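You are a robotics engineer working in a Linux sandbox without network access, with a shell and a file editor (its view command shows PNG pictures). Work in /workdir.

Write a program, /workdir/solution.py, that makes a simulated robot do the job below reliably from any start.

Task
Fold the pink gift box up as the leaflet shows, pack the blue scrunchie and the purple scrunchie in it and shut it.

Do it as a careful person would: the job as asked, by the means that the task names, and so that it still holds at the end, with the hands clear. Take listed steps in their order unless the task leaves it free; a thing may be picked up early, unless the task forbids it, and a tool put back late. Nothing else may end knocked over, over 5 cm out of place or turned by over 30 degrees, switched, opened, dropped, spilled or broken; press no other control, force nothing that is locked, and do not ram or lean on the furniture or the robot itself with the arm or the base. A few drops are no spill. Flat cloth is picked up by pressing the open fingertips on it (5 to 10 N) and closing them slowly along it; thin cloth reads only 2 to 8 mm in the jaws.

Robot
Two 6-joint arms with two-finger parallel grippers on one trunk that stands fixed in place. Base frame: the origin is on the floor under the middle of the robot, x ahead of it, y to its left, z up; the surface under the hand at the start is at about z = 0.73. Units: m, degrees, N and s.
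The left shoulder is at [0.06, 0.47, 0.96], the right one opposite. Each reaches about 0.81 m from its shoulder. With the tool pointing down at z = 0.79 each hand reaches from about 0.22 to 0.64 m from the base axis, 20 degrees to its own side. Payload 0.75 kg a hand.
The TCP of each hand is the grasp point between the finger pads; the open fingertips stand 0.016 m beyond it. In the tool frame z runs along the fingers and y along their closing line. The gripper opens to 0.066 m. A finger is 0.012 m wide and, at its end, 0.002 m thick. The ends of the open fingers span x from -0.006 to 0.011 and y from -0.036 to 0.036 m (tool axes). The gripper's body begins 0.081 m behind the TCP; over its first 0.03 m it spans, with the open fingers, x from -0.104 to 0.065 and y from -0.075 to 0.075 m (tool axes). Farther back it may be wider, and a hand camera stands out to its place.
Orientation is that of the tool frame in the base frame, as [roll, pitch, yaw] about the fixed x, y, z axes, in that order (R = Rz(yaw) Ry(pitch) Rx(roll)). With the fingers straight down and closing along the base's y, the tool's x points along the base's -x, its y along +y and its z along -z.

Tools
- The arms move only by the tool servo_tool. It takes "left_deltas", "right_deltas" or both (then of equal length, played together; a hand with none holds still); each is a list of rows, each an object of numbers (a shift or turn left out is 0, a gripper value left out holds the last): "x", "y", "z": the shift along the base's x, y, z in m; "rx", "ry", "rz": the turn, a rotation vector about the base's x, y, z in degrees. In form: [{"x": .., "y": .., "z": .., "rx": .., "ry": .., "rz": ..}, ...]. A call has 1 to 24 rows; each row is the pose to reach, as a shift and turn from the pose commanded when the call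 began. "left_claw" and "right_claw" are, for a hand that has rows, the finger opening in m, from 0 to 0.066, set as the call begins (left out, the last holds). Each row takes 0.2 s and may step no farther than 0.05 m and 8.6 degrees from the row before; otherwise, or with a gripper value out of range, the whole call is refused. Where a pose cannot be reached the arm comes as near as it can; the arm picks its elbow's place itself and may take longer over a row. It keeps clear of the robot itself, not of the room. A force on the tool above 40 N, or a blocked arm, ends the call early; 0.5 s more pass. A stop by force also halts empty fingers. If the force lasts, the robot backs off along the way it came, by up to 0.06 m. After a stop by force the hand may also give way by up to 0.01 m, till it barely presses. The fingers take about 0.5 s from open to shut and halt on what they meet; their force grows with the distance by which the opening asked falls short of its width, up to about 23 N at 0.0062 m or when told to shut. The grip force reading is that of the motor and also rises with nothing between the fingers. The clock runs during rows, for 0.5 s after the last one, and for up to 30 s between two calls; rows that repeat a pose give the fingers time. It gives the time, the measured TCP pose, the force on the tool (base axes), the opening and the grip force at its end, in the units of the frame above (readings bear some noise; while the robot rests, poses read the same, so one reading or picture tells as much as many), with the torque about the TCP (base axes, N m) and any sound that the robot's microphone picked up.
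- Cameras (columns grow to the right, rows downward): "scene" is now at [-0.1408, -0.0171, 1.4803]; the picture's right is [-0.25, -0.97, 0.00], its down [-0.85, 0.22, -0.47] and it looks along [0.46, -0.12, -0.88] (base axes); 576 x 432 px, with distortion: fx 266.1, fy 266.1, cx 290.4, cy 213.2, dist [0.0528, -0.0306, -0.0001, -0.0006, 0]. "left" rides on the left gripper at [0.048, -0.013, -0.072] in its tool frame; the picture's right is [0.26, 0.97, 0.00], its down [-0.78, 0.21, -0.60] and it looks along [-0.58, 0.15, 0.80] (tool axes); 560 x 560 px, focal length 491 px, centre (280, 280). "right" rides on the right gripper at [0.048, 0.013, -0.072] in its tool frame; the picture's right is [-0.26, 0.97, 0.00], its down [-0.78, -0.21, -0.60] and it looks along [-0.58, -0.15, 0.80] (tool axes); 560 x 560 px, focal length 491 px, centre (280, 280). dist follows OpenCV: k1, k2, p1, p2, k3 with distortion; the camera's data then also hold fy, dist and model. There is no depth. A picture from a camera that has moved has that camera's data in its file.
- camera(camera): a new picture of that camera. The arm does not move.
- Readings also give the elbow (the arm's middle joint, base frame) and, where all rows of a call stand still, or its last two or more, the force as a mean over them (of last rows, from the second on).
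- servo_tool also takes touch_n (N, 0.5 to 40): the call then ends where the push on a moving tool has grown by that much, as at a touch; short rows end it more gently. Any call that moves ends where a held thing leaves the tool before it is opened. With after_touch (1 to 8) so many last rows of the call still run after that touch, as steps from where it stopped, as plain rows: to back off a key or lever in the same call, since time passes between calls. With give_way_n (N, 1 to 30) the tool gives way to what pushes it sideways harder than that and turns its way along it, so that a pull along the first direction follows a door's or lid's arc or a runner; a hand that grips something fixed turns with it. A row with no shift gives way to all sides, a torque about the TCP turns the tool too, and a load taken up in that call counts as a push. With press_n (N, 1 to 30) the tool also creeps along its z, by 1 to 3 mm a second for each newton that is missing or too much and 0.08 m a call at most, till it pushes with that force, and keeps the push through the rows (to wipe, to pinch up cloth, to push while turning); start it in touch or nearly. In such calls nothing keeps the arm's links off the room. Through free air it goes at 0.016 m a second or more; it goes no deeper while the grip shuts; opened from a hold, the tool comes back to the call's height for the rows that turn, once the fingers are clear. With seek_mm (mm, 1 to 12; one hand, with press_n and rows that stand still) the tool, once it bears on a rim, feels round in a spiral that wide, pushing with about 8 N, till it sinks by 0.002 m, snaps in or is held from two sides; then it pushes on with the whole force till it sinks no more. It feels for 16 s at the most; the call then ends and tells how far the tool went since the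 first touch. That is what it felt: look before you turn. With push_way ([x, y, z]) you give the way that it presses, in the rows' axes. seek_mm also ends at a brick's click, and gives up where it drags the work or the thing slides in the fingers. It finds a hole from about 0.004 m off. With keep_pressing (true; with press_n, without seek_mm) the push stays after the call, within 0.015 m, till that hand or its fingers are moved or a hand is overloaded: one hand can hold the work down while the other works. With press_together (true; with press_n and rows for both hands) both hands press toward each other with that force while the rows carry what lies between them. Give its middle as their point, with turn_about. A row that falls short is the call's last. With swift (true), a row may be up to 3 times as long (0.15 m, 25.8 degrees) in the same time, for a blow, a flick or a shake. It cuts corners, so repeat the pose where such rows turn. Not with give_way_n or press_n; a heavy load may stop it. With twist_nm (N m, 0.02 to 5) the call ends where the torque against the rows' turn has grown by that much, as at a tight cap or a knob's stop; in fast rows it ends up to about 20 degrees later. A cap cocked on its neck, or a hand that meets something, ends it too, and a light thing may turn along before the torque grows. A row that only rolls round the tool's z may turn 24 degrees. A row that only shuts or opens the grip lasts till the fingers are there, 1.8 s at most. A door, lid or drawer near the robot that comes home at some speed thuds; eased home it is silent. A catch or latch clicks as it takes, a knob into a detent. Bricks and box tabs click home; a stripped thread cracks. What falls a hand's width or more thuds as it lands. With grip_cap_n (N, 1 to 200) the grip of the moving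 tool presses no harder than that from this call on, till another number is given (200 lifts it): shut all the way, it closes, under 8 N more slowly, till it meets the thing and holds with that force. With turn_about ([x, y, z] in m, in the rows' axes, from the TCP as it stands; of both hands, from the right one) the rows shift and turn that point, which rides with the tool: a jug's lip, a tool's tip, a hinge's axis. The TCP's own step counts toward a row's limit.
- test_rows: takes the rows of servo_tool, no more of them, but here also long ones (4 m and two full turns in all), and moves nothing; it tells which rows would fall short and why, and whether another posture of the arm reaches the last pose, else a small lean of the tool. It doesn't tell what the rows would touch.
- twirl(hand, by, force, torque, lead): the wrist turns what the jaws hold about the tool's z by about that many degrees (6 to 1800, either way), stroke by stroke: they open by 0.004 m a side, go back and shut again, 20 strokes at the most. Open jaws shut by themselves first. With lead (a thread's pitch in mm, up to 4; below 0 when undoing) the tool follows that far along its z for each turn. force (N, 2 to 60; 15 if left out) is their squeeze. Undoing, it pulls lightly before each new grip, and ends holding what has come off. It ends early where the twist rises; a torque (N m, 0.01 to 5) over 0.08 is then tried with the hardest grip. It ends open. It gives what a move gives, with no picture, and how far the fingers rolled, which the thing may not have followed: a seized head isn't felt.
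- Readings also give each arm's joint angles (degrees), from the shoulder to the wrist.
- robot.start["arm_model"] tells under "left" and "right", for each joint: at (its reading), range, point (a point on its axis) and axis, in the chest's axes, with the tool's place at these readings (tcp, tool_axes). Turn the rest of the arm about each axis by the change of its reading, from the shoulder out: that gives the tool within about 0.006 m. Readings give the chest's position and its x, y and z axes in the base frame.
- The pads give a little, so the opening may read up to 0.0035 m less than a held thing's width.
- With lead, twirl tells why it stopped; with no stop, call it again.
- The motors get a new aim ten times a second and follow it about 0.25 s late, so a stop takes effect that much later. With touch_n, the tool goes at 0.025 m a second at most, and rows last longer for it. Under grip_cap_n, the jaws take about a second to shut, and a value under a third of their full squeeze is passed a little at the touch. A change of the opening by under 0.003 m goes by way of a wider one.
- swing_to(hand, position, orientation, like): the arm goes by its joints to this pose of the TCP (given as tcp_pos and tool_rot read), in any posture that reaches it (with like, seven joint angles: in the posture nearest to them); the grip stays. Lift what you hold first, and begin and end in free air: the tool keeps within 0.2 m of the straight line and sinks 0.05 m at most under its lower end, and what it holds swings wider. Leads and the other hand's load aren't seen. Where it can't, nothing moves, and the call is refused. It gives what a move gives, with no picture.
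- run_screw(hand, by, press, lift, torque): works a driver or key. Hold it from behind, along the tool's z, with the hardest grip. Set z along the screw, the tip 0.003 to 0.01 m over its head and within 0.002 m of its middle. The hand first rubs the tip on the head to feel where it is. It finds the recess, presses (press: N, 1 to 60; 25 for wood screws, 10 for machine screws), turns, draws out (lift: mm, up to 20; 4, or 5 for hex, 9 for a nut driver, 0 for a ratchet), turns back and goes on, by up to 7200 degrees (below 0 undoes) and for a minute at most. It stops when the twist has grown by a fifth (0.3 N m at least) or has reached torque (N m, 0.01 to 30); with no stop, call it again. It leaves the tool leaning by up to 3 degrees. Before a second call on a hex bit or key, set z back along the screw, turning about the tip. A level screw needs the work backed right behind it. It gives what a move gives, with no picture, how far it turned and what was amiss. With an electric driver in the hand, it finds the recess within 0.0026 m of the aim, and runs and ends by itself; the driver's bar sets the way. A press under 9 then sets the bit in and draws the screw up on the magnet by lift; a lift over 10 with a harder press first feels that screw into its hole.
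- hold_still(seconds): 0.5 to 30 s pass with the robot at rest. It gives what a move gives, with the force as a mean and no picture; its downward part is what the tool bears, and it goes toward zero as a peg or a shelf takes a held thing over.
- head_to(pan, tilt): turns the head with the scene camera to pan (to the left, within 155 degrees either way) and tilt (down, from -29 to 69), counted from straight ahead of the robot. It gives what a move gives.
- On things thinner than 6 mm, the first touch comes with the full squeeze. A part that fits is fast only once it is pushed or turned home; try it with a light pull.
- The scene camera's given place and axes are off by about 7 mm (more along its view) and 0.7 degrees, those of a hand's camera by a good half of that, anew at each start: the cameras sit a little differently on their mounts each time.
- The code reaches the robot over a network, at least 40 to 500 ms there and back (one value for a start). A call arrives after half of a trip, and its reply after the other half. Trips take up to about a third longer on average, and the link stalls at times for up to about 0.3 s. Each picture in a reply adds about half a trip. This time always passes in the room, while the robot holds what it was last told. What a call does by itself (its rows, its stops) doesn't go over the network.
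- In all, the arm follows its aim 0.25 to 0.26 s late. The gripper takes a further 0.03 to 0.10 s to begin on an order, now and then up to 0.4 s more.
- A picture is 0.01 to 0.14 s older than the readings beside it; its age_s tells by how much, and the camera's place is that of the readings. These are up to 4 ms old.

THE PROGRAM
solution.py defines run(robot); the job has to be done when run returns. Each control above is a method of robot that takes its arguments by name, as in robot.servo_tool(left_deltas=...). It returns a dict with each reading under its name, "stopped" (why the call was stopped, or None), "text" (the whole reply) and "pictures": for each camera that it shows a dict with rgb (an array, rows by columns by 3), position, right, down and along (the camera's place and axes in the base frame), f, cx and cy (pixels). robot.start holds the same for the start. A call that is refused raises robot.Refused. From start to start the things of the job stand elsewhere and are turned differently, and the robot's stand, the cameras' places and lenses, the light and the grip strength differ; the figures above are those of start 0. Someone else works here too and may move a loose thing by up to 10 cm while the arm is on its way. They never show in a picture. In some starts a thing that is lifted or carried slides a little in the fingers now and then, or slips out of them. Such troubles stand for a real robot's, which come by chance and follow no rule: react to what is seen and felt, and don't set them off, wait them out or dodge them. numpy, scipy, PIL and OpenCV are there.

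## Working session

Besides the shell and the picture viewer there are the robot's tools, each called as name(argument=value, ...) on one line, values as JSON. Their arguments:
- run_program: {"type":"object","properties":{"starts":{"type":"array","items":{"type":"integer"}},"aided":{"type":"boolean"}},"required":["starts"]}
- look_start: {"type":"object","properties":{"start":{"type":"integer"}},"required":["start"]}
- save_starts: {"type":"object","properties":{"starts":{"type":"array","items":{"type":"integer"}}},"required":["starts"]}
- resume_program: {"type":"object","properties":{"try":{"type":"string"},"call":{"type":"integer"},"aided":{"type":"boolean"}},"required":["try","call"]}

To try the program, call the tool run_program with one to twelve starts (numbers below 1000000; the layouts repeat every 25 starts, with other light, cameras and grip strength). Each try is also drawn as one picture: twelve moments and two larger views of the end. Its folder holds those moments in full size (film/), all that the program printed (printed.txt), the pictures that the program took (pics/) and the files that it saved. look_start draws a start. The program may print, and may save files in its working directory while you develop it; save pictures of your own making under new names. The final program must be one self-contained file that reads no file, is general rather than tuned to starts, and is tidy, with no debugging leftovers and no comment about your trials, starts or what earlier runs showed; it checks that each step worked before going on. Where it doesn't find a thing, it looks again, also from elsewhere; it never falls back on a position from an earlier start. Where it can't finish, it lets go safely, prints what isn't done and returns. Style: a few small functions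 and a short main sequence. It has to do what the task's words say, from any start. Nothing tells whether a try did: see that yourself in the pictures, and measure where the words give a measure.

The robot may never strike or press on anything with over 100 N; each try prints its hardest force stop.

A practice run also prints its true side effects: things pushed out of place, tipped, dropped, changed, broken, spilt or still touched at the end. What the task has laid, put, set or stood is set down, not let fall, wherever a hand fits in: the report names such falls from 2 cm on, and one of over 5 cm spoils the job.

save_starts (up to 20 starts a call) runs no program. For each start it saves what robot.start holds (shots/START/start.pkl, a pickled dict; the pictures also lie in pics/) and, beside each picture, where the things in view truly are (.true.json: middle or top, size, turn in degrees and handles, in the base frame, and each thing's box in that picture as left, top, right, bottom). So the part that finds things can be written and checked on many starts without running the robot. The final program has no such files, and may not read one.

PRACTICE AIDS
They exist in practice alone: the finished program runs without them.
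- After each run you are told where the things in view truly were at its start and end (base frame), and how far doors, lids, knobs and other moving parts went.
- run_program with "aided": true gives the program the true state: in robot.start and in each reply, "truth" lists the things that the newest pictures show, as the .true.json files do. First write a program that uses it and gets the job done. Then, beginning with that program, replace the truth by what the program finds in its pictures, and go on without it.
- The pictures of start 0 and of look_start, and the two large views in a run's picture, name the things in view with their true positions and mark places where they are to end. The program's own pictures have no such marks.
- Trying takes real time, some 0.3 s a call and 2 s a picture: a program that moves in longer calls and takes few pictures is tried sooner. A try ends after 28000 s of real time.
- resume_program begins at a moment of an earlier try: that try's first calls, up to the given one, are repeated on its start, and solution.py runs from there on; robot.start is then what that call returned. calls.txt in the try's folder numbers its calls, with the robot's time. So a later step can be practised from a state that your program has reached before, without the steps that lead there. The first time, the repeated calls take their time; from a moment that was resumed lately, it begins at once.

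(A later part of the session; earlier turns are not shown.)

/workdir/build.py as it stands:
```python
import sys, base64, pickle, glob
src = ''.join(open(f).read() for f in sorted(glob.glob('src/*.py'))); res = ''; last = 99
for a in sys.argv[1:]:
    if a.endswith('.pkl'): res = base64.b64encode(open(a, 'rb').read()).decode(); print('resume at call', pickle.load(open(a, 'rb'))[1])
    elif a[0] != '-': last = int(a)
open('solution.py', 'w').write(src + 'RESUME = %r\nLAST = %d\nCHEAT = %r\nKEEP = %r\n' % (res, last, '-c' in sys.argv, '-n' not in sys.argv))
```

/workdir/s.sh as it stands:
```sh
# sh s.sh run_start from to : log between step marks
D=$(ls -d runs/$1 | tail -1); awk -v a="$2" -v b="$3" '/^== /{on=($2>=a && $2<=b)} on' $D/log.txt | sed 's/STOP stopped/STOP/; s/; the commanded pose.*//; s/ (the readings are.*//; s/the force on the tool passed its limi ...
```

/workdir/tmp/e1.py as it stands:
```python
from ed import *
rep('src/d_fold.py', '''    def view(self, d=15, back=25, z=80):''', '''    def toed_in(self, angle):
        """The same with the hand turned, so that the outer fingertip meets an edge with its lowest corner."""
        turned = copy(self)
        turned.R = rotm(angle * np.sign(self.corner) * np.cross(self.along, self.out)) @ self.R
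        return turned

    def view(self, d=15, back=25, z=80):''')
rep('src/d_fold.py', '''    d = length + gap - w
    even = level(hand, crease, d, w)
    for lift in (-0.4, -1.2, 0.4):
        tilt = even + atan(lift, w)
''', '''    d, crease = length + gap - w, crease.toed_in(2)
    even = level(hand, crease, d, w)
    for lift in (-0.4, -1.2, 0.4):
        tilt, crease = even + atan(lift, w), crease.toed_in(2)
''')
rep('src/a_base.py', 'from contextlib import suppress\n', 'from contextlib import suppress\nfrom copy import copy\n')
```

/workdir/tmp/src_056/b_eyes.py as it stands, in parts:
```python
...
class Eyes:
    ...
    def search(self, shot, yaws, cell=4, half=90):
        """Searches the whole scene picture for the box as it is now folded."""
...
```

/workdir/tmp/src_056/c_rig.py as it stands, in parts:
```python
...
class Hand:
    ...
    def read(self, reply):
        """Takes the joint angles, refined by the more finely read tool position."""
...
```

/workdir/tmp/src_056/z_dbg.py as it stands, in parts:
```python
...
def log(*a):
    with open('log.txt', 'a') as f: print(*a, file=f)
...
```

```bash
cd /workdir; sed -i "s/rep('src\/[a-z_]*.py', /rep(/" tmp/e1.py; PYTHONPATH=. python3 tmp/e1.py; sed -n '/^def crimp/,/^def sweep/p' src/d_fold.py | head -14; sh s.sh 056_start69 4 5 | cut -c1-120
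```

```text
def crimp(hand, crease, length, push, last=33, inset=17, gap=5):
    """Starts a fold: one fingertip bears on the card inside the crease, the other grips the edge and lifts it."""
    w = min(OPEN, length + gap + inset)
    d, crease = length + gap - w, crease.toed_in(2)
    even = level(hand, crease, d, w)
    for lift in (-0.4, -1.2, 0.4):
        tilt, crease = even + atan(lift, w), crease.toed_in(2)
        hand.go(crease.pose(d, 10, tilt, w), load=0, claw=w)
        hand.go(*[crease.pose(d, CARD, tilt, w)] * 2, load=6)
        hand.go(*[crease.pose(d, CARD, tilt, w - gap - 1)] * 3, load=9, claw=w - 20, cap=9)
        note(' shut', hand)  #D
        hand.go(*[crease.pose(d, CARD, tilt + t, w - gap - 2) for t in np.arange(0.4, 3.3, 0.4)], load=push)
        for tilt in (14, 24, last):
            hand.go(crease.pose(d, CARD + 0.06 * tilt, tilt, hand.width), claw=w - 26 if tilt > 20 else None)
== 4 the inner wall call 220
224 look r [67 0 0] j[1 -1 -0] [373 -41 1] err[-4 3 1] inner:0/-0 nbe:87/95 
228 pin l[-0 -0 1] w0.0 F11 
230 look r [67 0 0] j[0 -0 0] [373 -40 1] err[-4 5 1] nbe:87/95 
  felt 0.1 bias 2.4
  felt 0.5 bias 2.3
239  shut r[-3 -1 0] w44.8 F12 
243  crimp 38 r[-3 -2 -1] w44.4 F22 inner=35 top=6
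244 STOP in row 1 (left): left
252 look r [58 0 0] j[-2 -1 -0] [373 -40 1] err[-5 3 0] inner:13/12 nbe:87/95 inner=12 top=-0
258 pin l[-1 -1 1] w0.0 F10 
261  shoved r[3 1 4] w0.0 F12 inner=155 top=10
268 pin l[2 -1 1] w0.0 F12 inner=80 top=1
271 look r [58 1 0] j[-2 -0 -0] [373 -39 2] err[-5 4 -0] top:19/1 inner:63/80 nbe:87/95 
== 5 the front wall call 271
273 look r [71 1 0] j[-0 -0 -0] [373 -39 2] err[-5 4 -0] front:0/0 top:19/1 inner:63/80 nbe:87/95 
275 look r [71 1 0] j[0 0 0] [372 -39 2] err[-6 4 0] top:18/1 inner:64/80 nbe:87/95 
283 look r [66 9 0] j[-0 -1 1] [373 -38 2] err[-5 4 0] front:19/15 top:19/1 inner:63/79 nbe:87/95 front=15
285 look r [67 8 0] j[-0 -0 -0] [373 -37 2] err[-5 5 0] top:19/1 inner:63/79 nbe:87/95 
290  raised r[2 1 4] w66.0 F7 front=91
291  down r[0 -0 -0] w56.4 F4 nfe=95
292  down r[-1 1 -1] w47.6 F5 
293  down r[-0 1 1] w43.6 F3 
294  down r[-0 1 1] w39.2 F4 inner=99
295  down r[1 0 1] w32.0 F5 inner=121 top=4
296 STOP in row 2 (left): left
300  down r[2 1 3] w27.2 F5 inner=135 ffe=90 nfe=90
301 STOP in row 3 (left): left
302 STOP (left): left
303 STOP (left): left
304 STOP (left): left
310  down r[1 1 5] w22.8 F8 inner=138 top=13
311  down r[1 2 8] w18.4 F15 inner=134 top=24
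312  down r[2 4 7] w16.0 F13 top=30
313  eased r[-0 1 -1] w13.6 F-9 inner=129 top=39
314  eased r[-0 1 -0] w12.0 F-7 top=43
315  eased r[-0 -1 -1] w8.4 F3 inner=123 top=56
317  held r[-1 -1 0] w8.0 F-4 
324  ridge r[1 -0 2] w8.8 F-3 l[-1 1 1] w0.0 F20 inner=119 top=60
325  ridge r[1 -1 2] w8.8 F-4 l[-1 1 1] w0.0 F22 
326  released r[0 -1 2] w29.6 F-2 l[-1 2 -1] w0.0 F22 inner=89 top=73
327  ridge r[0 -1 2] w29.6 F-1 l[-1 2 -2] w0.0 F25 inner=82 top=82
328  ridge r[1 -1 2] w29.6 F-1 l[-1 2 -2] w0.0 F30 
330  held r[1 0 1] w8.4 F6 inner=108 top=72
336  ridge r[1 0 1] w8.8 F-7 l[-1 0 -0] w0.0 F20 
337  ridge r[1 -0 1] w8.8 F-6 l[-1 0 -0] w0.0 F21 
338  released r[1 -0 1] w30.0 F-4 l[-1 1 -1] w0.0 F22 inner=99 top=81 CLICK
345 look r [188 1 1] j[-2 -2 -0] [375 -36 2] err[-5 3 -0] front:93/90 nbe:87/94 
```

View /workdir/runs/056_start69/film.png

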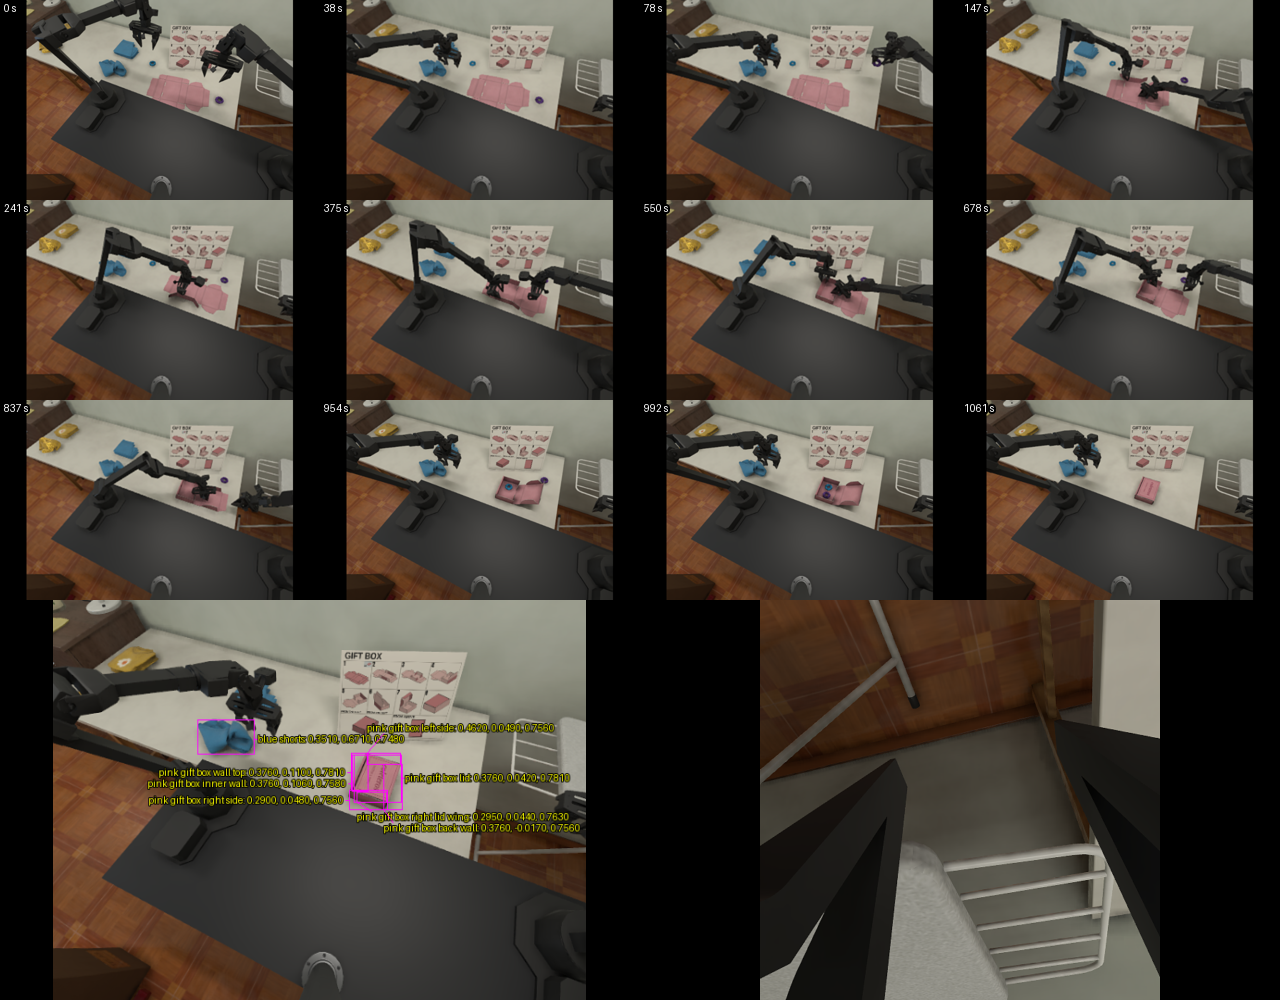

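```bash
cd /workdir; python3 - <<'E'
import glob, re
import numpy as np
for d in sorted(glob.glob('runs/05[126]_*')):
    L = open(d + '/log.txt').read().split('\n'); out = []; last = {}
    for l in L:
        m = re.search(r'jump \[(.*?)\]', l)
        if m and np.linalg.norm([float(x) for x in m.group(1).split()]) > 22: out.append(l[:60])
        m = re.match(r'(left|right) (blue|purple) \[(.*?)\]', l)
        if m:
            p = np.array(m.group(3).split(), float)
            if np.linalg.norm(p - last[m.group(2)]) > 14: out.append(l + str(last[m.group(2)]))
        m = re.match(r'scene (blue|purple) \[(.*?)\]', l)
        if m: last[m.group(1)] = np.array(m.group(2).split(), float)
    print(d, out)
E
python3 build.py
```

```text
runs/051_start1 []
runs/051_start14 ['545 look r [78 14 11] jump [28 29 -2] sd3.1 [355 -73 -10] er']
runs/051_start16 ['286 look r [45 11 2] jump [-17 19 -1] sd4.3 [403 -61 5] err[', '291 look r [155 35 3] jump [6 -27 1] sd1.5 [396 -30 5] err[1']
runs/051_start19 []
runs/051_start4 []
runs/051_start5 ['283 look l [87 11 6] jump [-5 -23 3] sd1.6 [381 -30 -1] err[']
runs/052_start26 []
runs/052_start30 []
runs/052_start35 []
runs/052_start37 []
runs/052_start39 []
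runs/052_start41 []
runs/052_start44 []
runs/052_start46 []
runs/056_start51 []
runs/056_start52 []
runs/056_start56 []
runs/056_start62 []
runs/056_start67 []
runs/056_start69 []
runs/056_start71 []
runs/056_start73 []
```

run_program(starts=[78,82,83,84,85,86,88,90,93,95,97,99], aided=true)

```text
start 78: the program ran to its end; ended at 54 s after 31 calls; force stops 0; side effects: none; picture: runs/060_start78/film.png
truly, at the start (base frame, m): pink gift box middle [0.387, -0.13, 0.731], turned 11.0 degrees; blue scrunchie middle [0.395, 0.205, 0.739], turned 66.0 degrees; pink gift box inside top [0.387, -0.128, 0.733], turned 11.0 degrees; purple scrunchie middle [0.396, -0.389, 0.739], turned -81.0 degrees; pink gift box inner wall middle [0.414, -0.272, 0.731], turned to -0.0 degrees (shut 90.0, open 0.0); pink gift box wall top middle [0.409, -0.245, 0.731], turned to -0.0 degrees (shut 90.0, open 0.0); pink gift box front wall middle [0.404, -0.217, 0.731], turned to -0.0 degrees (shut 90.0, open 0.0); pink gift box right front ear middle [0.513, -0.197, 0.731], turned to -0.0 degrees (shut 90.0, open 0.0); pink gift box left front ear middle [0.295, -0.24, 0.731], turned to -0.0 degrees (shut 90.0, open 0.0); pink gift box lid flap middle [0.339, 0.116, 0.731], turned to 0.0 degrees (shut 90.0, open 0.0); pink gift box lid middle [0.354, 0.039, 0.731], turned to -0.0 degrees (shut 90.0, open 0.0); pink gift box right lid wing middle [0.452, 0.061, 0.731], turned to 0.0 degrees (shut 90.0, open 0.0); pink gift box left lid wing middle [0.255, 0.023, 0.731], turned to 0.0 degrees (shut 90.0, open 0.0); pink gift box back wall middle [0.37, -0.043, 0.731], turned to -0.0 degrees (shut 90.0, open 0.0); pink gift box right side middle [0.496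, -0.109, 0.731], turned to -0.0 degrees (shut 90.0, open 0.0); pink gift box left side middle [0.278, -0.151, 0.731], turned to -0.0 degrees (shut 90.0, open 0.0)
truly, at the end (base frame, m): pink gift box middle [0.387, -0.13, 0.731], turned 11.0 degrees; blue scrunchie middle [0.395, 0.205, 0.739], turned 66.0 degrees; pink gift box inside top [0.387, -0.128, 0.733], turned 11.0 degrees; purple scrunchie middle [0.396, -0.389, 0.739], turned -81.0 degrees; blue shorts middle [0.351, 0.521, 0.748], its own corners (two of the hem, then the upper outer ends) [[0.363, 0.638, 0.76], [0.351, 0.49, 0.731], [0.34, 0.564, 0.732], [0.403, 0.592, 0.766]], the middle of its top edge [0.397, 0.614, 0.732], 30% lying open; pink gift box left front ear middle [0.295, -0.24, 0.731], turned to -0.0 degrees (shut 90.0, open 0.0); pink gift box inner wall middle [0.414, -0.272, 0.731], turned to -0.0 degrees (shut 90.0, open 0.0); pink gift box wall top middle [0.409, -0.245, 0.731], turned to -0.0 degrees (shut 90.0, open 0.0); pink gift box front wall middle [0.404, -0.217, 0.731], turned to -0.0 degrees (shut 90.0, open 0.0); pink gift box left side middle [0.278, -0.151, 0.731], turned to -0.0 degrees (shut 90.0, open 0.0); pink gift box lid flap middle [0.339, 0.116, 0.731], turned to 0.0 degrees (shut 90.0, open 0.0); pink gift box right front ear middle [0.513, -0.197, 0.731], turned to -0.0 degrees (shut 90.0, open 0.0); folded blue shorts middle [0.599, 0.523, 0.753], turned -89.0 degrees; folded blue shorts middle [0.588, 0.512, 0.737], turned -91.0 degrees; pink gift box left back ear middle [0.261, -0.065, 0.731], turned to 0.0 degrees (shut 90.0, open 0.0); pink gift box right side middle [0.496, -0.109, 0.731], turned to -0.0 degrees (shut 90.0, open 0.0)
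truly, parts that move: pink gift box inner wall turns from 90 (shut) to 0 (open) degrees: -0 at the start, -0 to -0 on the way, -0 at the end; pink gift box wall top turns from 90 (shut) to 0 (open) degrees: -0 at the start, -0 to -0 on the way, -0 at the end; pink gift box front wall turns from 90 (shut) to 0 (open) degrees: -0 at the start, -0 to -0 on the way, -0 at the end; pink gift box right front ear turns from 90 (shut) to 0 (open) degrees: -0 at the start, -0 to -0 on the way, -0 at the end; pink gift box left front ear turns from 90 (shut) to 0 (open) degrees: -0 at the start, -0 to -0 on the way, -0 at the end; pink gift box lid flap turns from 90 (shut) to 0 (open) degrees: 0 at the start, 0 to 0 on the way, 0 at the end; pink gift box lid turns from 90 (shut) to 0 (open) degrees: -0 at the start, -0 to -0 on the way, -0 at the end; pink gift box right lid wing turns from 90 (shut) to 0 (open) degrees: 0 at the start, 0 to 0 on the way, 0 at the end
Stopped (Unfinished: the box could not be made out). Not done: finding the blank, clearing the table, the sides, the ears, the inner wall, the front wall, the wings, the flap, the back wall, the scrunchies, the lid.

start 82: the program ran to its end; ended at 1086 s after 661 calls; force stops 1, the hardest at 40 N; side effects: none; picture: runs/060_start82/film.png
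truly, at the start (base frame, m): pink gift box middle [0.402, -0.063, 0.731], turned 33.0 degrees; blue scrunchie middle [0.48, 0.177, 0.739], turned -125.0 degrees; pink gift box inside top [0.401, -0.061, 0.733], turned 33.0 degrees; purple scrunchie middle [0.343, -0.372, 0.739], turned 104.0 degrees; pink gift box left front ear middle [0.359, -0.199, 0.731], turned to -0.0 degrees (shut 90.0, open 0.0); pink gift box left side middle [0.309, -0.124, 0.731], turned to -0.0 degrees (shut 90.0, open 0.0); pink gift box back wall middle [0.353, 0.011, 0.731], turned to -0.0 degrees (shut 90.0, open 0.0); pink gift box front wall middle [0.451, -0.137, 0.731], turned to -0.0 degrees (shut 90.0, open 0.0); pink gift box wall top middle [0.466, -0.16, 0.731], turned to -0.0 degrees (shut 90.0, open 0.0); pink gift box lid middle [0.308, 0.081, 0.731], turned to -0.0 degrees (shut 90.0, open 0.0); pink gift box inner wall middle [0.481, -0.183, 0.731], turned to -0.0 degrees (shut 90.0, open 0.0); pink gift box right back ear middle [0.446, 0.072, 0.731], turned to 0.0 degrees (shut 90.0, open 0.0); pink gift box right lid wing middle [0.39, 0.139, 0.731], turned to 0.0 degrees (shut 90.0, open 0.0); pink gift box left back ear middle [0.261, -0.05, 0.731], turned to 0.0 degrees (shut 90.0, open 0.0); pink gift box left lid wing middle [0.222, 0.029, 0.731], turned to 0.0 degrees (shut 90.0, open 0.0); pink gift box lid flap middle [0.264, 0.147, 0.731], turned to 0.0 degrees (shut 90.0, open 0.0)
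truly, at the end (base frame, m): blue shorts middle [0.351, 0.471, 0.748], its own corners (two of the hem, then the upper outer ends) [[0.363, 0.588, 0.76], [0.351, 0.44, 0.731], [0.34, 0.514, 0.732], [0.403, 0.542, 0.766]], the middle of its top edge [0.397, 0.564, 0.732], 30% lying open; pink gift box wall top middle [0.378, -0.104, 0.781], turned to 78.1 degrees (shut 90.0, open 0.0); pink gift box front wall middle [0.378, -0.107, 0.756], turned to 89.6 degrees (shut 90.0, open 0.0); pink gift box inner wall middle [0.378, -0.1, 0.758], turned to 100.9 degrees (shut 90.0, open 0.0); pink gift box lid flap middle [0.378, -0.095, 0.758], turned to 86.4 degrees (shut 90.0, open 0.0); folded blue shorts middle [0.599, 0.473, 0.753], turned -89.0 degrees; folded blue shorts middle [0.588, 0.462, 0.737], turned -91.0 degrees; pink gift box left side middle [0.292, -0.042, 0.756], turned to 89.8 degrees (shut 90.0, open 0.0); pink gift box lid middle [0.379, -0.036, 0.78], turned to 93.3 degrees (shut 90.0, open 0.0); pink gift box back wall middle [0.379, 0.022, 0.756], turned to 87.6 degrees (shut 90.0, open 0.0); pink gift box right lid wing middle [0.46, -0.039, 0.761], turned to 93.4 degrees (shut 90.0, open 0.0); pink gift box right side middle [0.465, -0.043, 0.756], turned to 91.4 degrees (shut 90.0, open 0.0)
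truly, parts that move: pink gift box left front ear turns from 90 (shut) to 0 (open) degrees: -0 at the start, -76.1 to 172 on the way, 89.6 at the end; pink gift box left side turns from 90 (shut) to 0 (open) degrees: -0 at the start, -0 to 160.8 on the way, 89.8 at the end; pink gift box back wall turns from 90 (shut) to 0 (open) degrees: -0 at the start, -1.1 to 90.6 on the way, 87.6 at the end; pink gift box front wall turns from 90 (shut) to 0 (open) degrees: -0 at the start, -0.2 to 90.6 on the way, 89.6 at the end; pink gift box wall top turns from 90 (shut) to 0 (open) degrees: -0 at the start, -0.7 to 83.8 on the way, 78.1 at the end; pink gift box lid turns from 90 (shut) to 0 (open) degrees: -0 at the start, -0.2 to 93.3 on the way, 93.3 at the end; pink gift box inner wall turns from 90 (shut) to 0 (open) degrees: -0 at the start, -0 to 153.1 on the way, 100.9 at the end; pink gift box right back ear turns from 90 (shut) to 0 (open) degrees: 0 at the start, -77.6 to 172 on the way, 91.3 at the end

start 83: the program ran to its end; ended at 1011 s after 602 calls; force stops 0; side effects: none; picture: runs/060_start83/film.png
truly, at the start (base frame, m): pink gift box middle [0.424, -0.109, 0.731], turned -8.0 degrees; blue scrunchie middle [0.604, 0.128, 0.739], turned 148.0 degrees; pink gift box inside top [0.424, -0.108, 0.733], turned -8.0 degrees; purple scrunchie middle [0.496, -0.373, 0.739], turned 30.0 degrees; pink gift box left lid wing middle [0.35, 0.079, 0.731], turned to 0.0 degrees (shut 90.0, open 0.0); pink gift box left back ear middle [0.327, -0.006, 0.731], turned to 0.0 degrees (shut 90.0, open 0.0); pink gift box lid middle [0.449, 0.061, 0.731], turned to -0.0 degrees (shut 90.0, open 0.0); pink gift box inner wall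 middle [0.402, -0.252, 0.731], turned to -0.0 degrees (shut 90.0, open 0.0); pink gift box lid flap middle [0.461, 0.139, 0.731], turned to 0.0 degrees (shut 90.0, open 0.0); pink gift box back wall middle [0.437, -0.021, 0.731], turned to -0.0 degrees (shut 90.0, open 0.0); pink gift box wall top middle [0.406, -0.225, 0.731], turned to -0.0 degrees (shut 90.0, open 0.0); pink gift box left side middle [0.314, -0.093, 0.731], turned to -0.0 degrees (shut 90.0, open 0.0); pink gift box right front ear middle [0.52, -0.215, 0.731], turned to -0.0 degrees (shut 90.0, open 0.0); pink gift box front wall middle [0.41, -0.197, 0.731], turned to -0.0 degrees (shut 90.0, open 0.0); pink gift box right lid wing middle [0.548, 0.049, 0.731], turned to 0.0 degrees (shut 90.0, open 0.0); pink gift box right back ear middle [0.546, -0.038, 0.731], turned to 0.0 degrees (shut 90.0, open 0.0)
truly, at the end (base frame, m): blue shorts middle [0.401, 0.521, 0.748], its own corners (two of the hem, then the upper outer ends) [[0.413, 0.638, 0.76], [0.401, 0.49, 0.731], [0.39, 0.564, 0.732], [0.453, 0.592, 0.766]], the middle of its top edge [0.447, 0.614, 0.732], 30% lying open; pink gift box wall top middle [0.368, -0.1, 0.781], turned to 77.9 degrees (shut 90.0, open 0.0); pink gift box inner wall middle [0.368, -0.097, 0.758], turned to 101.1 degrees (shut 90.0, open 0.0); pink gift box lid flap middle [0.368, -0.092, 0.761], turned to 87.4 degrees (shut 90.0, open 0.0); pink gift box left side middle [0.283, -0.038, 0.756], turned to 89.8 degrees (shut 90.0, open 0.0); pink gift box left lid wing middle [0.288, -0.034, 0.763], turned to 93.3 degrees (shut 90.0, open 0.0); pink gift box lid middle [0.369, -0.032, 0.781], turned to 92.3 degrees (shut 90.0, open 0.0); folded blue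 shorts middle [0.649, 0.523, 0.753], turned -89.0 degrees; folded blue shorts middle [0.638, 0.512, 0.737], turned -91.0 degrees; pink gift box back wall middle [0.37, 0.026, 0.756], turned to 87.5 degrees (shut 90.0, open 0.0); pink gift box right lid wing middle [0.45, -0.036, 0.763], turned to 93.5 degrees (shut 90.0, open 0.0)
truly, parts that move: pink gift box left lid wing turns from 90 (shut) to 0 (open) degrees: 0 at the start, 0 to 172 on the way, 93.3 at the end; pink gift box left back ear turns from 90 (shut) to 0 (open) degrees: 0 at the start, -77.2 to 172 on the way, 90.6 at the end; pink gift box lid turns from 90 (shut) to 0 (open) degrees: -0 at the start, -0.2 to 92.6 on the way, 92.3 at the end; pink gift box inner wall turns from 90 (shut) to 0 (open) degrees: -0 at the start, -0 to 154.8 on the way, 101.1 at the end; pink gift box lid flap turns from 90 (shut) to 0 (open) degrees: 0 at the start, 0 to 142.5 on the way, 87.4 at the end; pink gift box back wall turns from 90 (shut) to 0 (open) degrees: -0 at the start, -1 to 90.6 on the way, 87.5 at the end; pink gift box wall top turns from 90 (shut) to 0 (open) degrees: -0 at the start, -0.1 to 82.9 on the way, 77.9 at the end; pink gift box left side turns from 90 (shut) to 0 (open) degrees: -0 at the start, -0 to 160.8 on the way, 89.8 at the end

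start 84: the program ran to its end; ended at 1051 s after 578 calls; force stops 0; side effects: none; picture: runs/060_start84/film.png
truly, at the start (base frame, m): pink gift box middle [0.432, -0.013, 0.731], turned 23.0 degrees; blue scrunchie middle [0.486, 0.321, 0.739], turned -123.0 degrees; pink gift box inside top [0.432, -0.012, 0.733], turned 23.0 degrees; purple scrunchie middle [0.562, -0.31, 0.739], turned 28.0 degrees; pink gift box lid middle [0.365, 0.146, 0.731], turned to -0.0 degrees (shut 90.0, open 0.0); pink gift box left lid wing middle [0.272, 0.109, 0.731], turned to 0.0 degrees (shut 90.0, open 0.0); pink gift box back wall middle [0.398, 0.069, 0.731], turned to -0.0 degrees (shut 90.0, open 0.0); pink gift box left back ear middle [0.296, 0.025, 0.731], turned to 0.0 degrees (shut 90.0, open 0.0); pink gift box lid flap middle [0.334, 0.218, 0.731], turned to 0.0 degrees (shut 90.0, open 0.0); pink gift box right lid wing middle [0.456, 0.187, 0.731], turned to 0.0 degrees (shut 90.0, open 0.0); pink gift box right back ear middle [0.5, 0.111, 0.731], turned to 0.0 degrees (shut 90.0, open 0.0); pink gift box left side middle [0.33, -0.056, 0.731], turned to -0.0 degrees (shut 90.0, open 0.0); pink gift box right side middle [0.535, 0.03, 0.731], turned to -0.0 degrees (shut 90.0, open 0.0); pink gift box front wall middle [0.467, -0.095, 0.731], turned to -0.0 degrees (shut 90.0, open 0.0); pink gift box left front ear middle [0.365, -0.139, 0.731], turned to -0.0 degrees (shut 90.0, open 0.0); pink gift box wall top middle [0.478, -0.121, 0.731], turned to -0.0 degrees (shut 90.0, open 0.0)
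truly, at the end (base frame, m): blue shorts middle [0.401, 0.571, 0.748], its own corners (two of the hem, then the upper outer ends) [[0.413, 0.688, 0.76], [0.401, 0.54, 0.731], [0.39, 0.614, 0.732], [0.453, 0.642, 0.766]], the middle of its top edge [0.447, 0.664, 0.732], 30% lying open; pink gift box wall top middle [0.385, -0.104, 0.781], turned to 80.6 degrees (shut 90.0, open 0.0); pink gift box front wall middle [0.385, -0.107, 0.756], turned to 89.5 degrees (shut 90.0, open 0.0); pink gift box inner wall middle [0.385, -0.1, 0.757], turned to 98.4 degrees (shut 90.0, open 0.0); pink gift box lid flap middle [0.385, -0.096, 0.757], turned to 85.7 degrees (shut 90.0, open 0.0); pink gift box left side middle [0.3, -0.041, 0.756], turned to 89.8 degrees (shut 90.0, open 0.0); pink gift box left lid wing middle [0.305, -0.036, 0.761], turned to 93.4 degrees (shut 90.0, open 0.0); pink gift box lid middle [0.386, -0.036, 0.779], turned to 94.1 degrees (shut 90.0, open 0.0); pink gift box back wall middle [0.388, 0.022, 0.756], turned to 87.6 degrees (shut 90.0, open 0.0); pink gift box right side middle [0.472, -0.045, 0.756], turned to 91.4 degrees (shut 90.0, open 0.0); pink gift box right lid wing middle [0.467, -0.04, 0.761], turned to 94.1 degrees (shut 90.0, open 0.0); folded blue shorts middle [0.649, 0.573, 0.753], turned -89.0 degrees; folded blue shorts middle [0.638, 0.562, 0.737], turned -91.0 degrees
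truly, parts that move: pink gift box lid turns from 90 (shut) to 0 (open) degrees: -0 at the start, -0.1 to 94.1 on the way, 94.1 at the end; pink gift box left lid wing turns from 90 (shut) to 0 (open) degrees: 0 at the start, 0 to 172 on the way, 93.4 at the end; pink gift box back wall turns from 90 (shut) to 0 (open) degrees: -0 at the start, -0.9 to 90.7 on the way, 87.6 at the end; pink gift box left back ear turns from 90 (shut) to 0 (open) degrees: 0 at the start, -76.7 to 172 on the way, 90.6 at the end; pink gift box lid flap turns from 90 (shut) to 0 (open) degrees: 0 at the start, 0 to 137.4 on the way, 85.7 at the end; pink gift box right lid wing turns from 90 (shut) to 0 (open) degrees: 0 at the start, 0 to 172 on the way, 94.1 at the end; pink gift box right back ear turns from 90 (shut) to 0 (open) degrees: 0 at the start, -76.8 to 171.6 on the way, 91.2 at the end; pink gift box left side turns from 90 (shut) to 0 (open) degrees: -0 at the start, -0 to 160.6 on the way, 89.8 at the end

start 85: the program ran to its end; ended at 1047 s after 611 calls; force stops 0; side effects: none; picture: runs/060_start85/film.png
truly, at the start (base frame, m): pink gift box middle [0.338, 0.017, 0.731], turned 42.0 degrees; blue scrunchie middle [0.397, 0.248, 0.739], turned -91.0 degrees; pink gift box inside top [0.337, 0.018, 0.733], turned 42.0 degrees; purple scrunchie middle [0.369, -0.265, 0.739], turned -25.0 degrees; pink gift box right back ear middle [0.362, 0.157, 0.731], turned to 0.0 degrees (shut 90.0, open 0.0); pink gift box left front ear middle [0.316, -0.124, 0.731], turned to -0.0 degrees (shut 90.0, open 0.0); pink gift box back wall middle [0.279, 0.083, 0.731], turned to -0.0 degrees (shut 90.0, open 0.0); pink gift box right side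 middle [0.421, 0.091, 0.731], turned to -0.0 degrees (shut 90.0, open 0.0); pink gift box right lid wing middle [0.295, 0.214, 0.731], turned to 0.0 degrees (shut 90.0, open 0.0); pink gift box left side middle [0.255, -0.057, 0.731], turned to 0.0 degrees (shut 90.0, open 0.0); pink gift box front wall middle [0.397, -0.049, 0.731], turned to -0.0 degrees (shut 90.0, open 0.0); pink gift box wall top middle [0.416, -0.07, 0.731], turned to -0.0 degrees (shut 90.0, open 0.0); pink gift box lid middle [0.223, 0.145, 0.731], turned to -0.0 degrees (shut 90.0, open 0.0); pink gift box inner wall middle [0.434, -0.09, 0.731], turned to -0.0 degrees (shut 90.0, open 0.0); pink gift box right front ear middle [0.481, 0.024, 0.731], turned to -0.0 degrees (shut 90.0, open 0.0); leaflet middle [0.676, -0.063, 0.863], turned -98.0 degrees
truly, at the end (base frame, m): blue shorts middle [0.301, 0.571, 0.748], its own corners (two of the hem, then the upper outer ends) [[0.313, 0.688, 0.76], [0.301, 0.54, 0.731], [0.29, 0.614, 0.732], [0.353, 0.642, 0.766]], the middle of its top edge [0.347, 0.664, 0.732], 30% lying open; pink gift box wall top middle [0.369, -0.104, 0.781], turned to 79.6 degrees (shut 90.0, open 0.0); pink gift box inner wall middle [0.369, -0.1, 0.758], turned to 99.4 degrees (shut 90.0, open 0.0); pink gift box lid flap middle [0.369, -0.096, 0.763], turned to 88.0 degrees (shut 90.0, open 0.0); folded blue shorts middle [0.549, 0.573, 0.753], turned -89.0 degrees; folded blue shorts middle [0.538, 0.562, 0.737], turned -91.0 degrees; pink gift box left side middle [0.282, -0.043, 0.756], turned to 89.8 degrees (shut 90.0, open 0.0); pink gift box left lid wing middle [0.288, -0.039, 0.764], turned to 94.1 degrees (shut 90.0, open 0.0); pink gift box lid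 middle [0.368, -0.036, 0.782], turned to 91.5 degrees (shut 90.0, open 0.0); pink gift box back wall middle [0.368, 0.022, 0.756], turned to 87.4 degrees (shut 90.0, open 0.0); pink gift box right lid wing middle [0.449, -0.039, 0.763], turned to 93.7 degrees (shut 90.0, open 0.0)
truly, parts that move: pink gift box right back ear turns from 90 (shut) to 0 (open) degrees: 0 at the start, -78.9 to 172 on the way, 91.1 at the end; pink gift box left front ear turns from 90 (shut) to 0 (open) degrees: -0 at the start, -73.8 to 172 on the way, 89.6 at the end; pink gift box back wall turns from 90 (shut) to 0 (open) degrees: -0 at the start, -0.9 to 90.6 on the way, 87.4 at the end; pink gift box right side turns from 90 (shut) to 0 (open) degrees: -0 at the start, -0 to 161.3 on the way, 91.4 at the end; pink gift box right lid wing turns from 90 (shut) to 0 (open) degrees: 0 at the start, 0 to 172 on the way, 93.7 at the end; pink gift box left side turns from 90 (shut) to 0 (open) degrees: 0 at the start, 0 to 160.8 on the way, 89.8 at the end; pink gift box front wall turns from 90 (shut) to 0 (open) degrees: -0 at the start, -0.2 to 90.6 on the way, 89.5 at the end; pink gift box wall top turns from 90 (shut) to 0 (open) degrees: -0 at the start, -0.3 to 83.7 on the way, 79.6 at the end

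start 86: the program ran to its end; ended at 1052 s after 569 calls; force stops 0; side effects: none; picture: runs/060_start86/film.png
truly, at the start (base frame, m): pink gift box middle [0.396, -0.097, 0.731], turned 14.0 degrees; blue scrunchie middle [0.481, 0.373, 0.739], turned 119.0 degrees; pink gift box inside top [0.396, -0.095, 0.733], turned 14.0 degrees; purple scrunchie middle [0.455, -0.324, 0.739], turned -163.0 degrees; pink gift box lid flap middle [0.334, 0.147, 0.731], turned to 0.0 degrees (shut 90.0, open 0.0); pink gift box right lid wing middle [0.45, 0.098, 0.731], turned to 0.0 degrees (shut 90.0, open 0.0); pink gift box lid middle [0.354, 0.07, 0.731], turned to -0.0 degrees (shut 90.0, open 0.0); pink gift box right back ear middle [0.482, 0.016, 0.731], turned to 0.0 degrees (shut 90.0, open 0.0); pink gift box back wall middle [0.375, -0.011, 0.731], turned to -0.0 degrees (shut 90.0, open 0.0); pink gift box inner wall middle [0.432, -0.236, 0.731], turned to -0.0 degrees (shut 90.0, open 0.0); pink gift box left lid wing middle [0.256, 0.048, 0.731], turned to 0.0 degrees (shut 90.0, open 0.0); pink gift box wall top middle [0.425, -0.21, 0.731], turned to -0.0 degrees (shut 90.0, open 0.0); pink gift box front wall middle [0.418, -0.183, 0.731], turned to -0.0 degrees (shut 90.0, open 0.0); pink gift box left front ear middle [0.311, -0.211, 0.731], turned to -0.0 degrees (shut 90.0, open 0.0); pink gift box left back ear middle [0.267, -0.039, 0.731], turned to 0.0 degrees (shut 90.0, open 0.0); pink gift box right front ear middle [0.526, -0.157, 0.731], turned to -0.0 degrees (shut 90.0, open 0.0)
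truly, at the end (base frame, m): blue shorts middle [0.351, 0.571, 0.748], its own corners (two of the hem, then the upper outer ends) [[0.363, 0.688, 0.76], [0.351, 0.54, 0.731], [0.34, 0.614, 0.732], [0.403, 0.642, 0.766]], the middle of its top edge [0.397, 0.664, 0.732], 30% lying open; pink gift box wall top middle [0.367, -0.114, 0.781], turned to 80.7 degrees (shut 90.0, open 0.0); pink gift box front wall middle [0.367, -0.117, 0.756], turned to 89.5 degrees (shut 90.0, open 0.0); pink gift box inner wall middle [0.368, -0.11, 0.757], turned to 98.3 degrees (shut 90.0, open 0.0); pink gift box lid flap middle [0.368, -0.105, 0.762], turned to 87.8 degrees (shut 90.0, open 0.0); pink gift box left side middle [0.281, -0.052, 0.756], turned to 89.9 degrees (shut 90.0, open 0.0); pink gift box left lid wing middle [0.287, -0.048, 0.763], turned to 94.8 degrees (shut 90.0, open 0.0); pink gift box lid middle [0.368, -0.046, 0.781], turned to 91.8 degrees (shut 90.0, open 0.0); folded blue shorts middle [0.599, 0.573, 0.753], turned -89.0 degrees; folded blue shorts middle [0.588, 0.562, 0.737], turned -91.0 degrees; pink gift box right lid wing middle [0.449, -0.049, 0.763], turned to 94.0 degrees (shut 90.0, open 0.0); pink gift box back wall middle [0.368, 0.012, 0.756], turned to 87.5 degrees (shut 90.0, open 0.0); pink gift box right side middle [0.454, -0.053, 0.756], turned to 91.4 degrees (shut 90.0, open 0.0)
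truly, parts that move: pink gift box lid flap turns from 90 (shut) to 0 (open) degrees: 0 at the start, 0 to 146.2 on the way, 87.8 at the end; pink gift box right lid wing turns from 90 (shut) to 0 (open) degrees: 0 at the start, 0 to 172 on the way, 94 at the end; pink gift box lid turns from 90 (shut) to 0 (open) degrees: -0 at the start, -0.2 to 92.6 on the way, 91.8 at the end; pink gift box right back ear turns from 90 (shut) to 0 (open) degrees: 0 at the start, -77.7 to 171.8 on the way, 91.4 at the end; pink gift box back wall turns from 90 (shut) to 0 (open) degrees: -0 at the start, -1.1 to 90.7 on the way, 87.5 at the end; pink gift box inner wall turns from 90 (shut) to 0 (open) degrees: -0 at the start, -0 to 152.3 on the way, 98.3 at the end; pink gift box left lid wing turns from 90 (shut) to 0 (open) degrees: 0 at the start, 0 to 172 on the way, 94.8 at the end; pink gift box wall top turns from 90 (shut) to 0 (open) degrees: -0 at the start, -0.2 to 84.6 on the way, 80.7 at the end

start 88: the program ran to its end; ended at 1026 s after 559 calls; force stops 0; side effects: none; picture: runs/060_start88/film.png
truly, at the start (base frame, m): pink gift box middle [0.374, -0.03, 0.731], turned 22.0 degrees; blue scrunchie middle [0.311, 0.307, 0.739], turned 152.0 degrees; pink gift box inside top [0.374, -0.028, 0.733], turned 22.0 degrees; purple scrunchie middle [0.299, -0.314, 0.739], turned 32.0 degrees; pink gift box right lid wing middle [0.401, 0.17, 0.731], turned to 0.0 degrees (shut 90.0, open 0.0); pink gift box lid middle [0.309, 0.13, 0.731], turned to -0.0 degrees (shut 90.0, open 0.0); pink gift box right back ear middle [0.444, 0.094, 0.731], turned to 0.0 degrees (shut 90.0, open 0.0); pink gift box back wall middle [0.341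, 0.053, 0.731], turned to -0.0 degrees (shut 90.0, open 0.0); pink gift box lid flap middle [0.279, 0.203, 0.731], turned to 0.0 degrees (shut 90.0, open 0.0); pink gift box right side middle [0.477, 0.012, 0.731], turned to -0.0 degrees (shut 90.0, open 0.0); pink gift box left lid wing middle [0.215, 0.095, 0.731], turned to 0.0 degrees (shut 90.0, open 0.0); pink gift box left front ear middle [0.305, -0.155, 0.731], turned to -0.0 degrees (shut 90.0, open 0.0); pink gift box left back ear middle [0.238, 0.01, 0.731], turned to 0.0 degrees (shut 90.0, open 0.0); pink gift box front wall middle [0.408, -0.112, 0.731], turned to -0.0 degrees (shut 90.0, open 0.0); pink gift box wall top middle [0.418, -0.138, 0.731], turned to -0.0 degrees (shut 90.0, open 0.0); pink gift box left side middle [0.271, -0.072, 0.731], turned to -0.0 degrees (shut 90.0, open 0.0)
truly, at the end (base frame, m): blue shorts middle [0.351, 0.521, 0.748], its own corners (two of the hem, then the upper outer ends) [[0.363, 0.638, 0.76], [0.351, 0.49, 0.731], [0.34, 0.564, 0.732], [0.403, 0.592, 0.766]], the middle of its top edge [0.397, 0.614, 0.732], 30% lying open; pink gift box wall top middle [0.374, -0.106, 0.781], turned to 81.3 degrees (shut 90.0, open 0.0); pink gift box inner wall middle [0.374, -0.102, 0.757], turned to 97.8 degrees (shut 90.0, open 0.0); pink gift box lid flap middle [0.374, -0.098, 0.761], turned to 87.5 degrees (shut 90.0, open 0.0); folded blue shorts middle [0.599, 0.523, 0.753], turned -89.0 degrees; folded blue shorts middle [0.588, 0.512, 0.737], turned -91.0 degrees; pink gift box left side middle [0.286, -0.046, 0.756], turned to 89.8 degrees (shut 90.0, open 0.0); pink gift box left lid wing middle [0.292, -0.042, 0.763], turned to 94.2 degrees (shut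 90.0, open 0.0); pink gift box lid middle [0.373, -0.038, 0.781], turned to 92.1 degrees (shut 90.0, open 0.0); pink gift box right lid wing middle [0.454, -0.04, 0.763], turned to 94.0 degrees (shut 90.0, open 0.0)
truly, parts that move: pink gift box right lid wing turns from 90 (shut) to 0 (open) degrees: 0 at the start, 0 to 172 on the way, 94 at the end; pink gift box lid turns from 90 (shut) to 0 (open) degrees: -0 at the start, -0.1 to 92.6 on the way, 92.1 at the end; pink gift box right back ear turns from 90 (shut) to 0 (open) degrees: 0 at the start, -77 to 172 on the way, 91.4 at the end; pink gift box back wall turns from 90 (shut) to 0 (open) degrees: -0 at the start, -0.8 to 90.7 on the way, 87.5 at the end; pink gift box lid flap turns from 90 (shut) to 0 (open) degrees: 0 at the start, 0 to 143.3 on the way, 87.5 at the end; pink gift box right side turns from 90 (shut) to 0 (open) degrees: -0 at the start, -0 to 160.7 on the way, 91.4 at the end; pink gift box left lid wing turns from 90 (shut) to 0 (open) degrees: 0 at the start, 0 to 172 on the way, 94.2 at the end; pink gift box left front ear turns from 90 (shut) to 0 (open) degrees: -0 at the start, -74.3 to 172 on the way, 89.6 at the end

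start 90: the program ran to its end; ended at 1236 s after 590 calls; force stops 0; side effects: none; picture: runs/060_start90/film.png
truly, at the start (base frame, m): pink gift box middle [0.456, 0.099, 0.731], turned 14.0 degrees; blue scrunchie middle [0.62, 0.323, 0.739], turned 111.0 degrees; pink gift box inside top [0.455, 0.101, 0.733], turned 14.0 degrees; purple scrunchie middle [0.595, -0.165, 0.739], turned 66.0 degrees; pink gift box left lid wing middle [0.316, 0.245, 0.731], turned to 0.0 degrees (shut 90.0, open 0.0); pink gift box left back ear middle [0.327, 0.158, 0.731], turned to 0.0 degrees (shut 90.0, open 0.0); pink gift box lid middle [0.414, 0.267, 0.731], turned to -0.0 degrees (shut 90.0, open 0.0); pink gift box back wall middle [0.434, 0.186, 0.731], turned to -0.0 degrees (shut 90.0, open 0.0); pink gift box lid flap middle [0.395, 0.343, 0.731], turned to 0.0 degrees (shut 90.0, open 0.0); pink gift box left side middle [0.348, 0.073, 0.731], turned to -0.0 degrees (shut 90.0, open 0.0); pink gift box right lid wing middle [0.511, 0.294, 0.731], turned to 0.0 degrees (shut 90.0, open 0.0); pink gift box right back ear middle [0.542, 0.212, 0.731], turned to 0.0 degrees (shut 90.0, open 0.0); pink gift box right side middle [0.564, 0.126, 0.731], turned to -0.0 degrees (shut 90.0, open 0.0); pink gift box left front ear middle [0.37, -0.015, 0.731], turned to -0.0 degrees (shut 90.0, open 0.0); pink gift box front wall middle [0.477, 0.013, 0.731], turned to -0.0 degrees (shut 90.0, open 0.0); pink gift box wall top middle [0.484, -0.014, 0.731], turned to -0.0 degrees (shut 90.0, open 0.0)
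truly, at the end (base frame, m): blue shorts middle [0.401, 0.571, 0.748], its own corners (two of the hem, then the upper outer ends) [[0.413, 0.688, 0.76], [0.401, 0.54, 0.731], [0.39, 0.614, 0.732], [0.453, 0.642, 0.766]], the middle of its top edge [0.447, 0.664, 0.732], 30% lying open; pink gift box wall top middle [0.379, -0.105, 0.781], turned to 80.0 degrees (shut 90.0, open 0.0); pink gift box front wall middle [0.379, -0.108, 0.756], turned to 89.5 degrees (shut 90.0, open 0.0); pink gift box inner wall middle [0.379, -0.101, 0.758], turned to 99.0 degrees (shut 90.0, open 0.0); pink gift box lid flap middle [0.379, -0.097, 0.762], turned to 88.0 degrees (shut 90.0, open 0.0); pink gift box left side middle [0.293, -0.043, 0.756], turned to 89.9 degrees (shut 90.0, open 0.0); pink gift box left lid wing middle [0.3, -0.039, 0.764], turned to 95.1 degrees (shut 90.0, open 0.0); pink gift box lid middle [0.38, -0.037, 0.781], turned to 91.5 degrees (shut 90.0, open 0.0); pink gift box right lid wing middle [0.46, -0.041, 0.763], turned to 95.5 degrees (shut 90.0, open 0.0); pink gift box right side middle [0.466, -0.045, 0.756], turned to 91.4 degrees (shut 90.0, open 0.0); pink gift box back wall middle [0.38, 0.021, 0.756], turned to 87.5 degrees (shut 90.0, open 0.0); folded blue shorts middle [0.649, 0.573, 0.753], turned -89.0 degrees; folded blue shorts middle [0.638, 0.562, 0.737], turned -91.0 degrees
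truly, parts that move: pink gift box left lid wing turns from 90 (shut) to 0 (open) degrees: 0 at the start, 0 to 172 on the way, 95.1 at the end; pink gift box left back ear turns from 90 (shut) to 0 (open) degrees: 0 at the start, -77 to 172 on the way, 91.1 at the end; pink gift box lid turns from 90 (shut) to 0 (open) degrees: -0 at the start, -0.2 to 92.6 on the way, 91.5 at the end; pink gift box back wall turns from 90 (shut) to 0 (open) degrees: -0 at the start, -1 to 90.7 on the way, 87.5 at the end; pink gift box lid flap turns from 90 (shut) to 0 (open) degrees: 0 at the start, 0 to 143.7 on the way, 88 at the end; pink gift box left side turns from 90 (shut) to 0 (open) degrees: -0 at the start, -0 to 160.6 on the way, 89.9 at the end; pink gift box right lid wing turns from 90 (shut) to 0 (open) degrees: 0 at the start, 0 to 172 on the way, 95.5 at the end; pink gift box right back ear turns from 90 (shut) to 0 (open) degrees: 0 at the start, -76.5 to 172 on the way, 91.7 at the end

start 93: the program ran to its end; ended at 1027 s after 579 calls; force stops 0; side effects: none; picture: runs/060_start93/film.png
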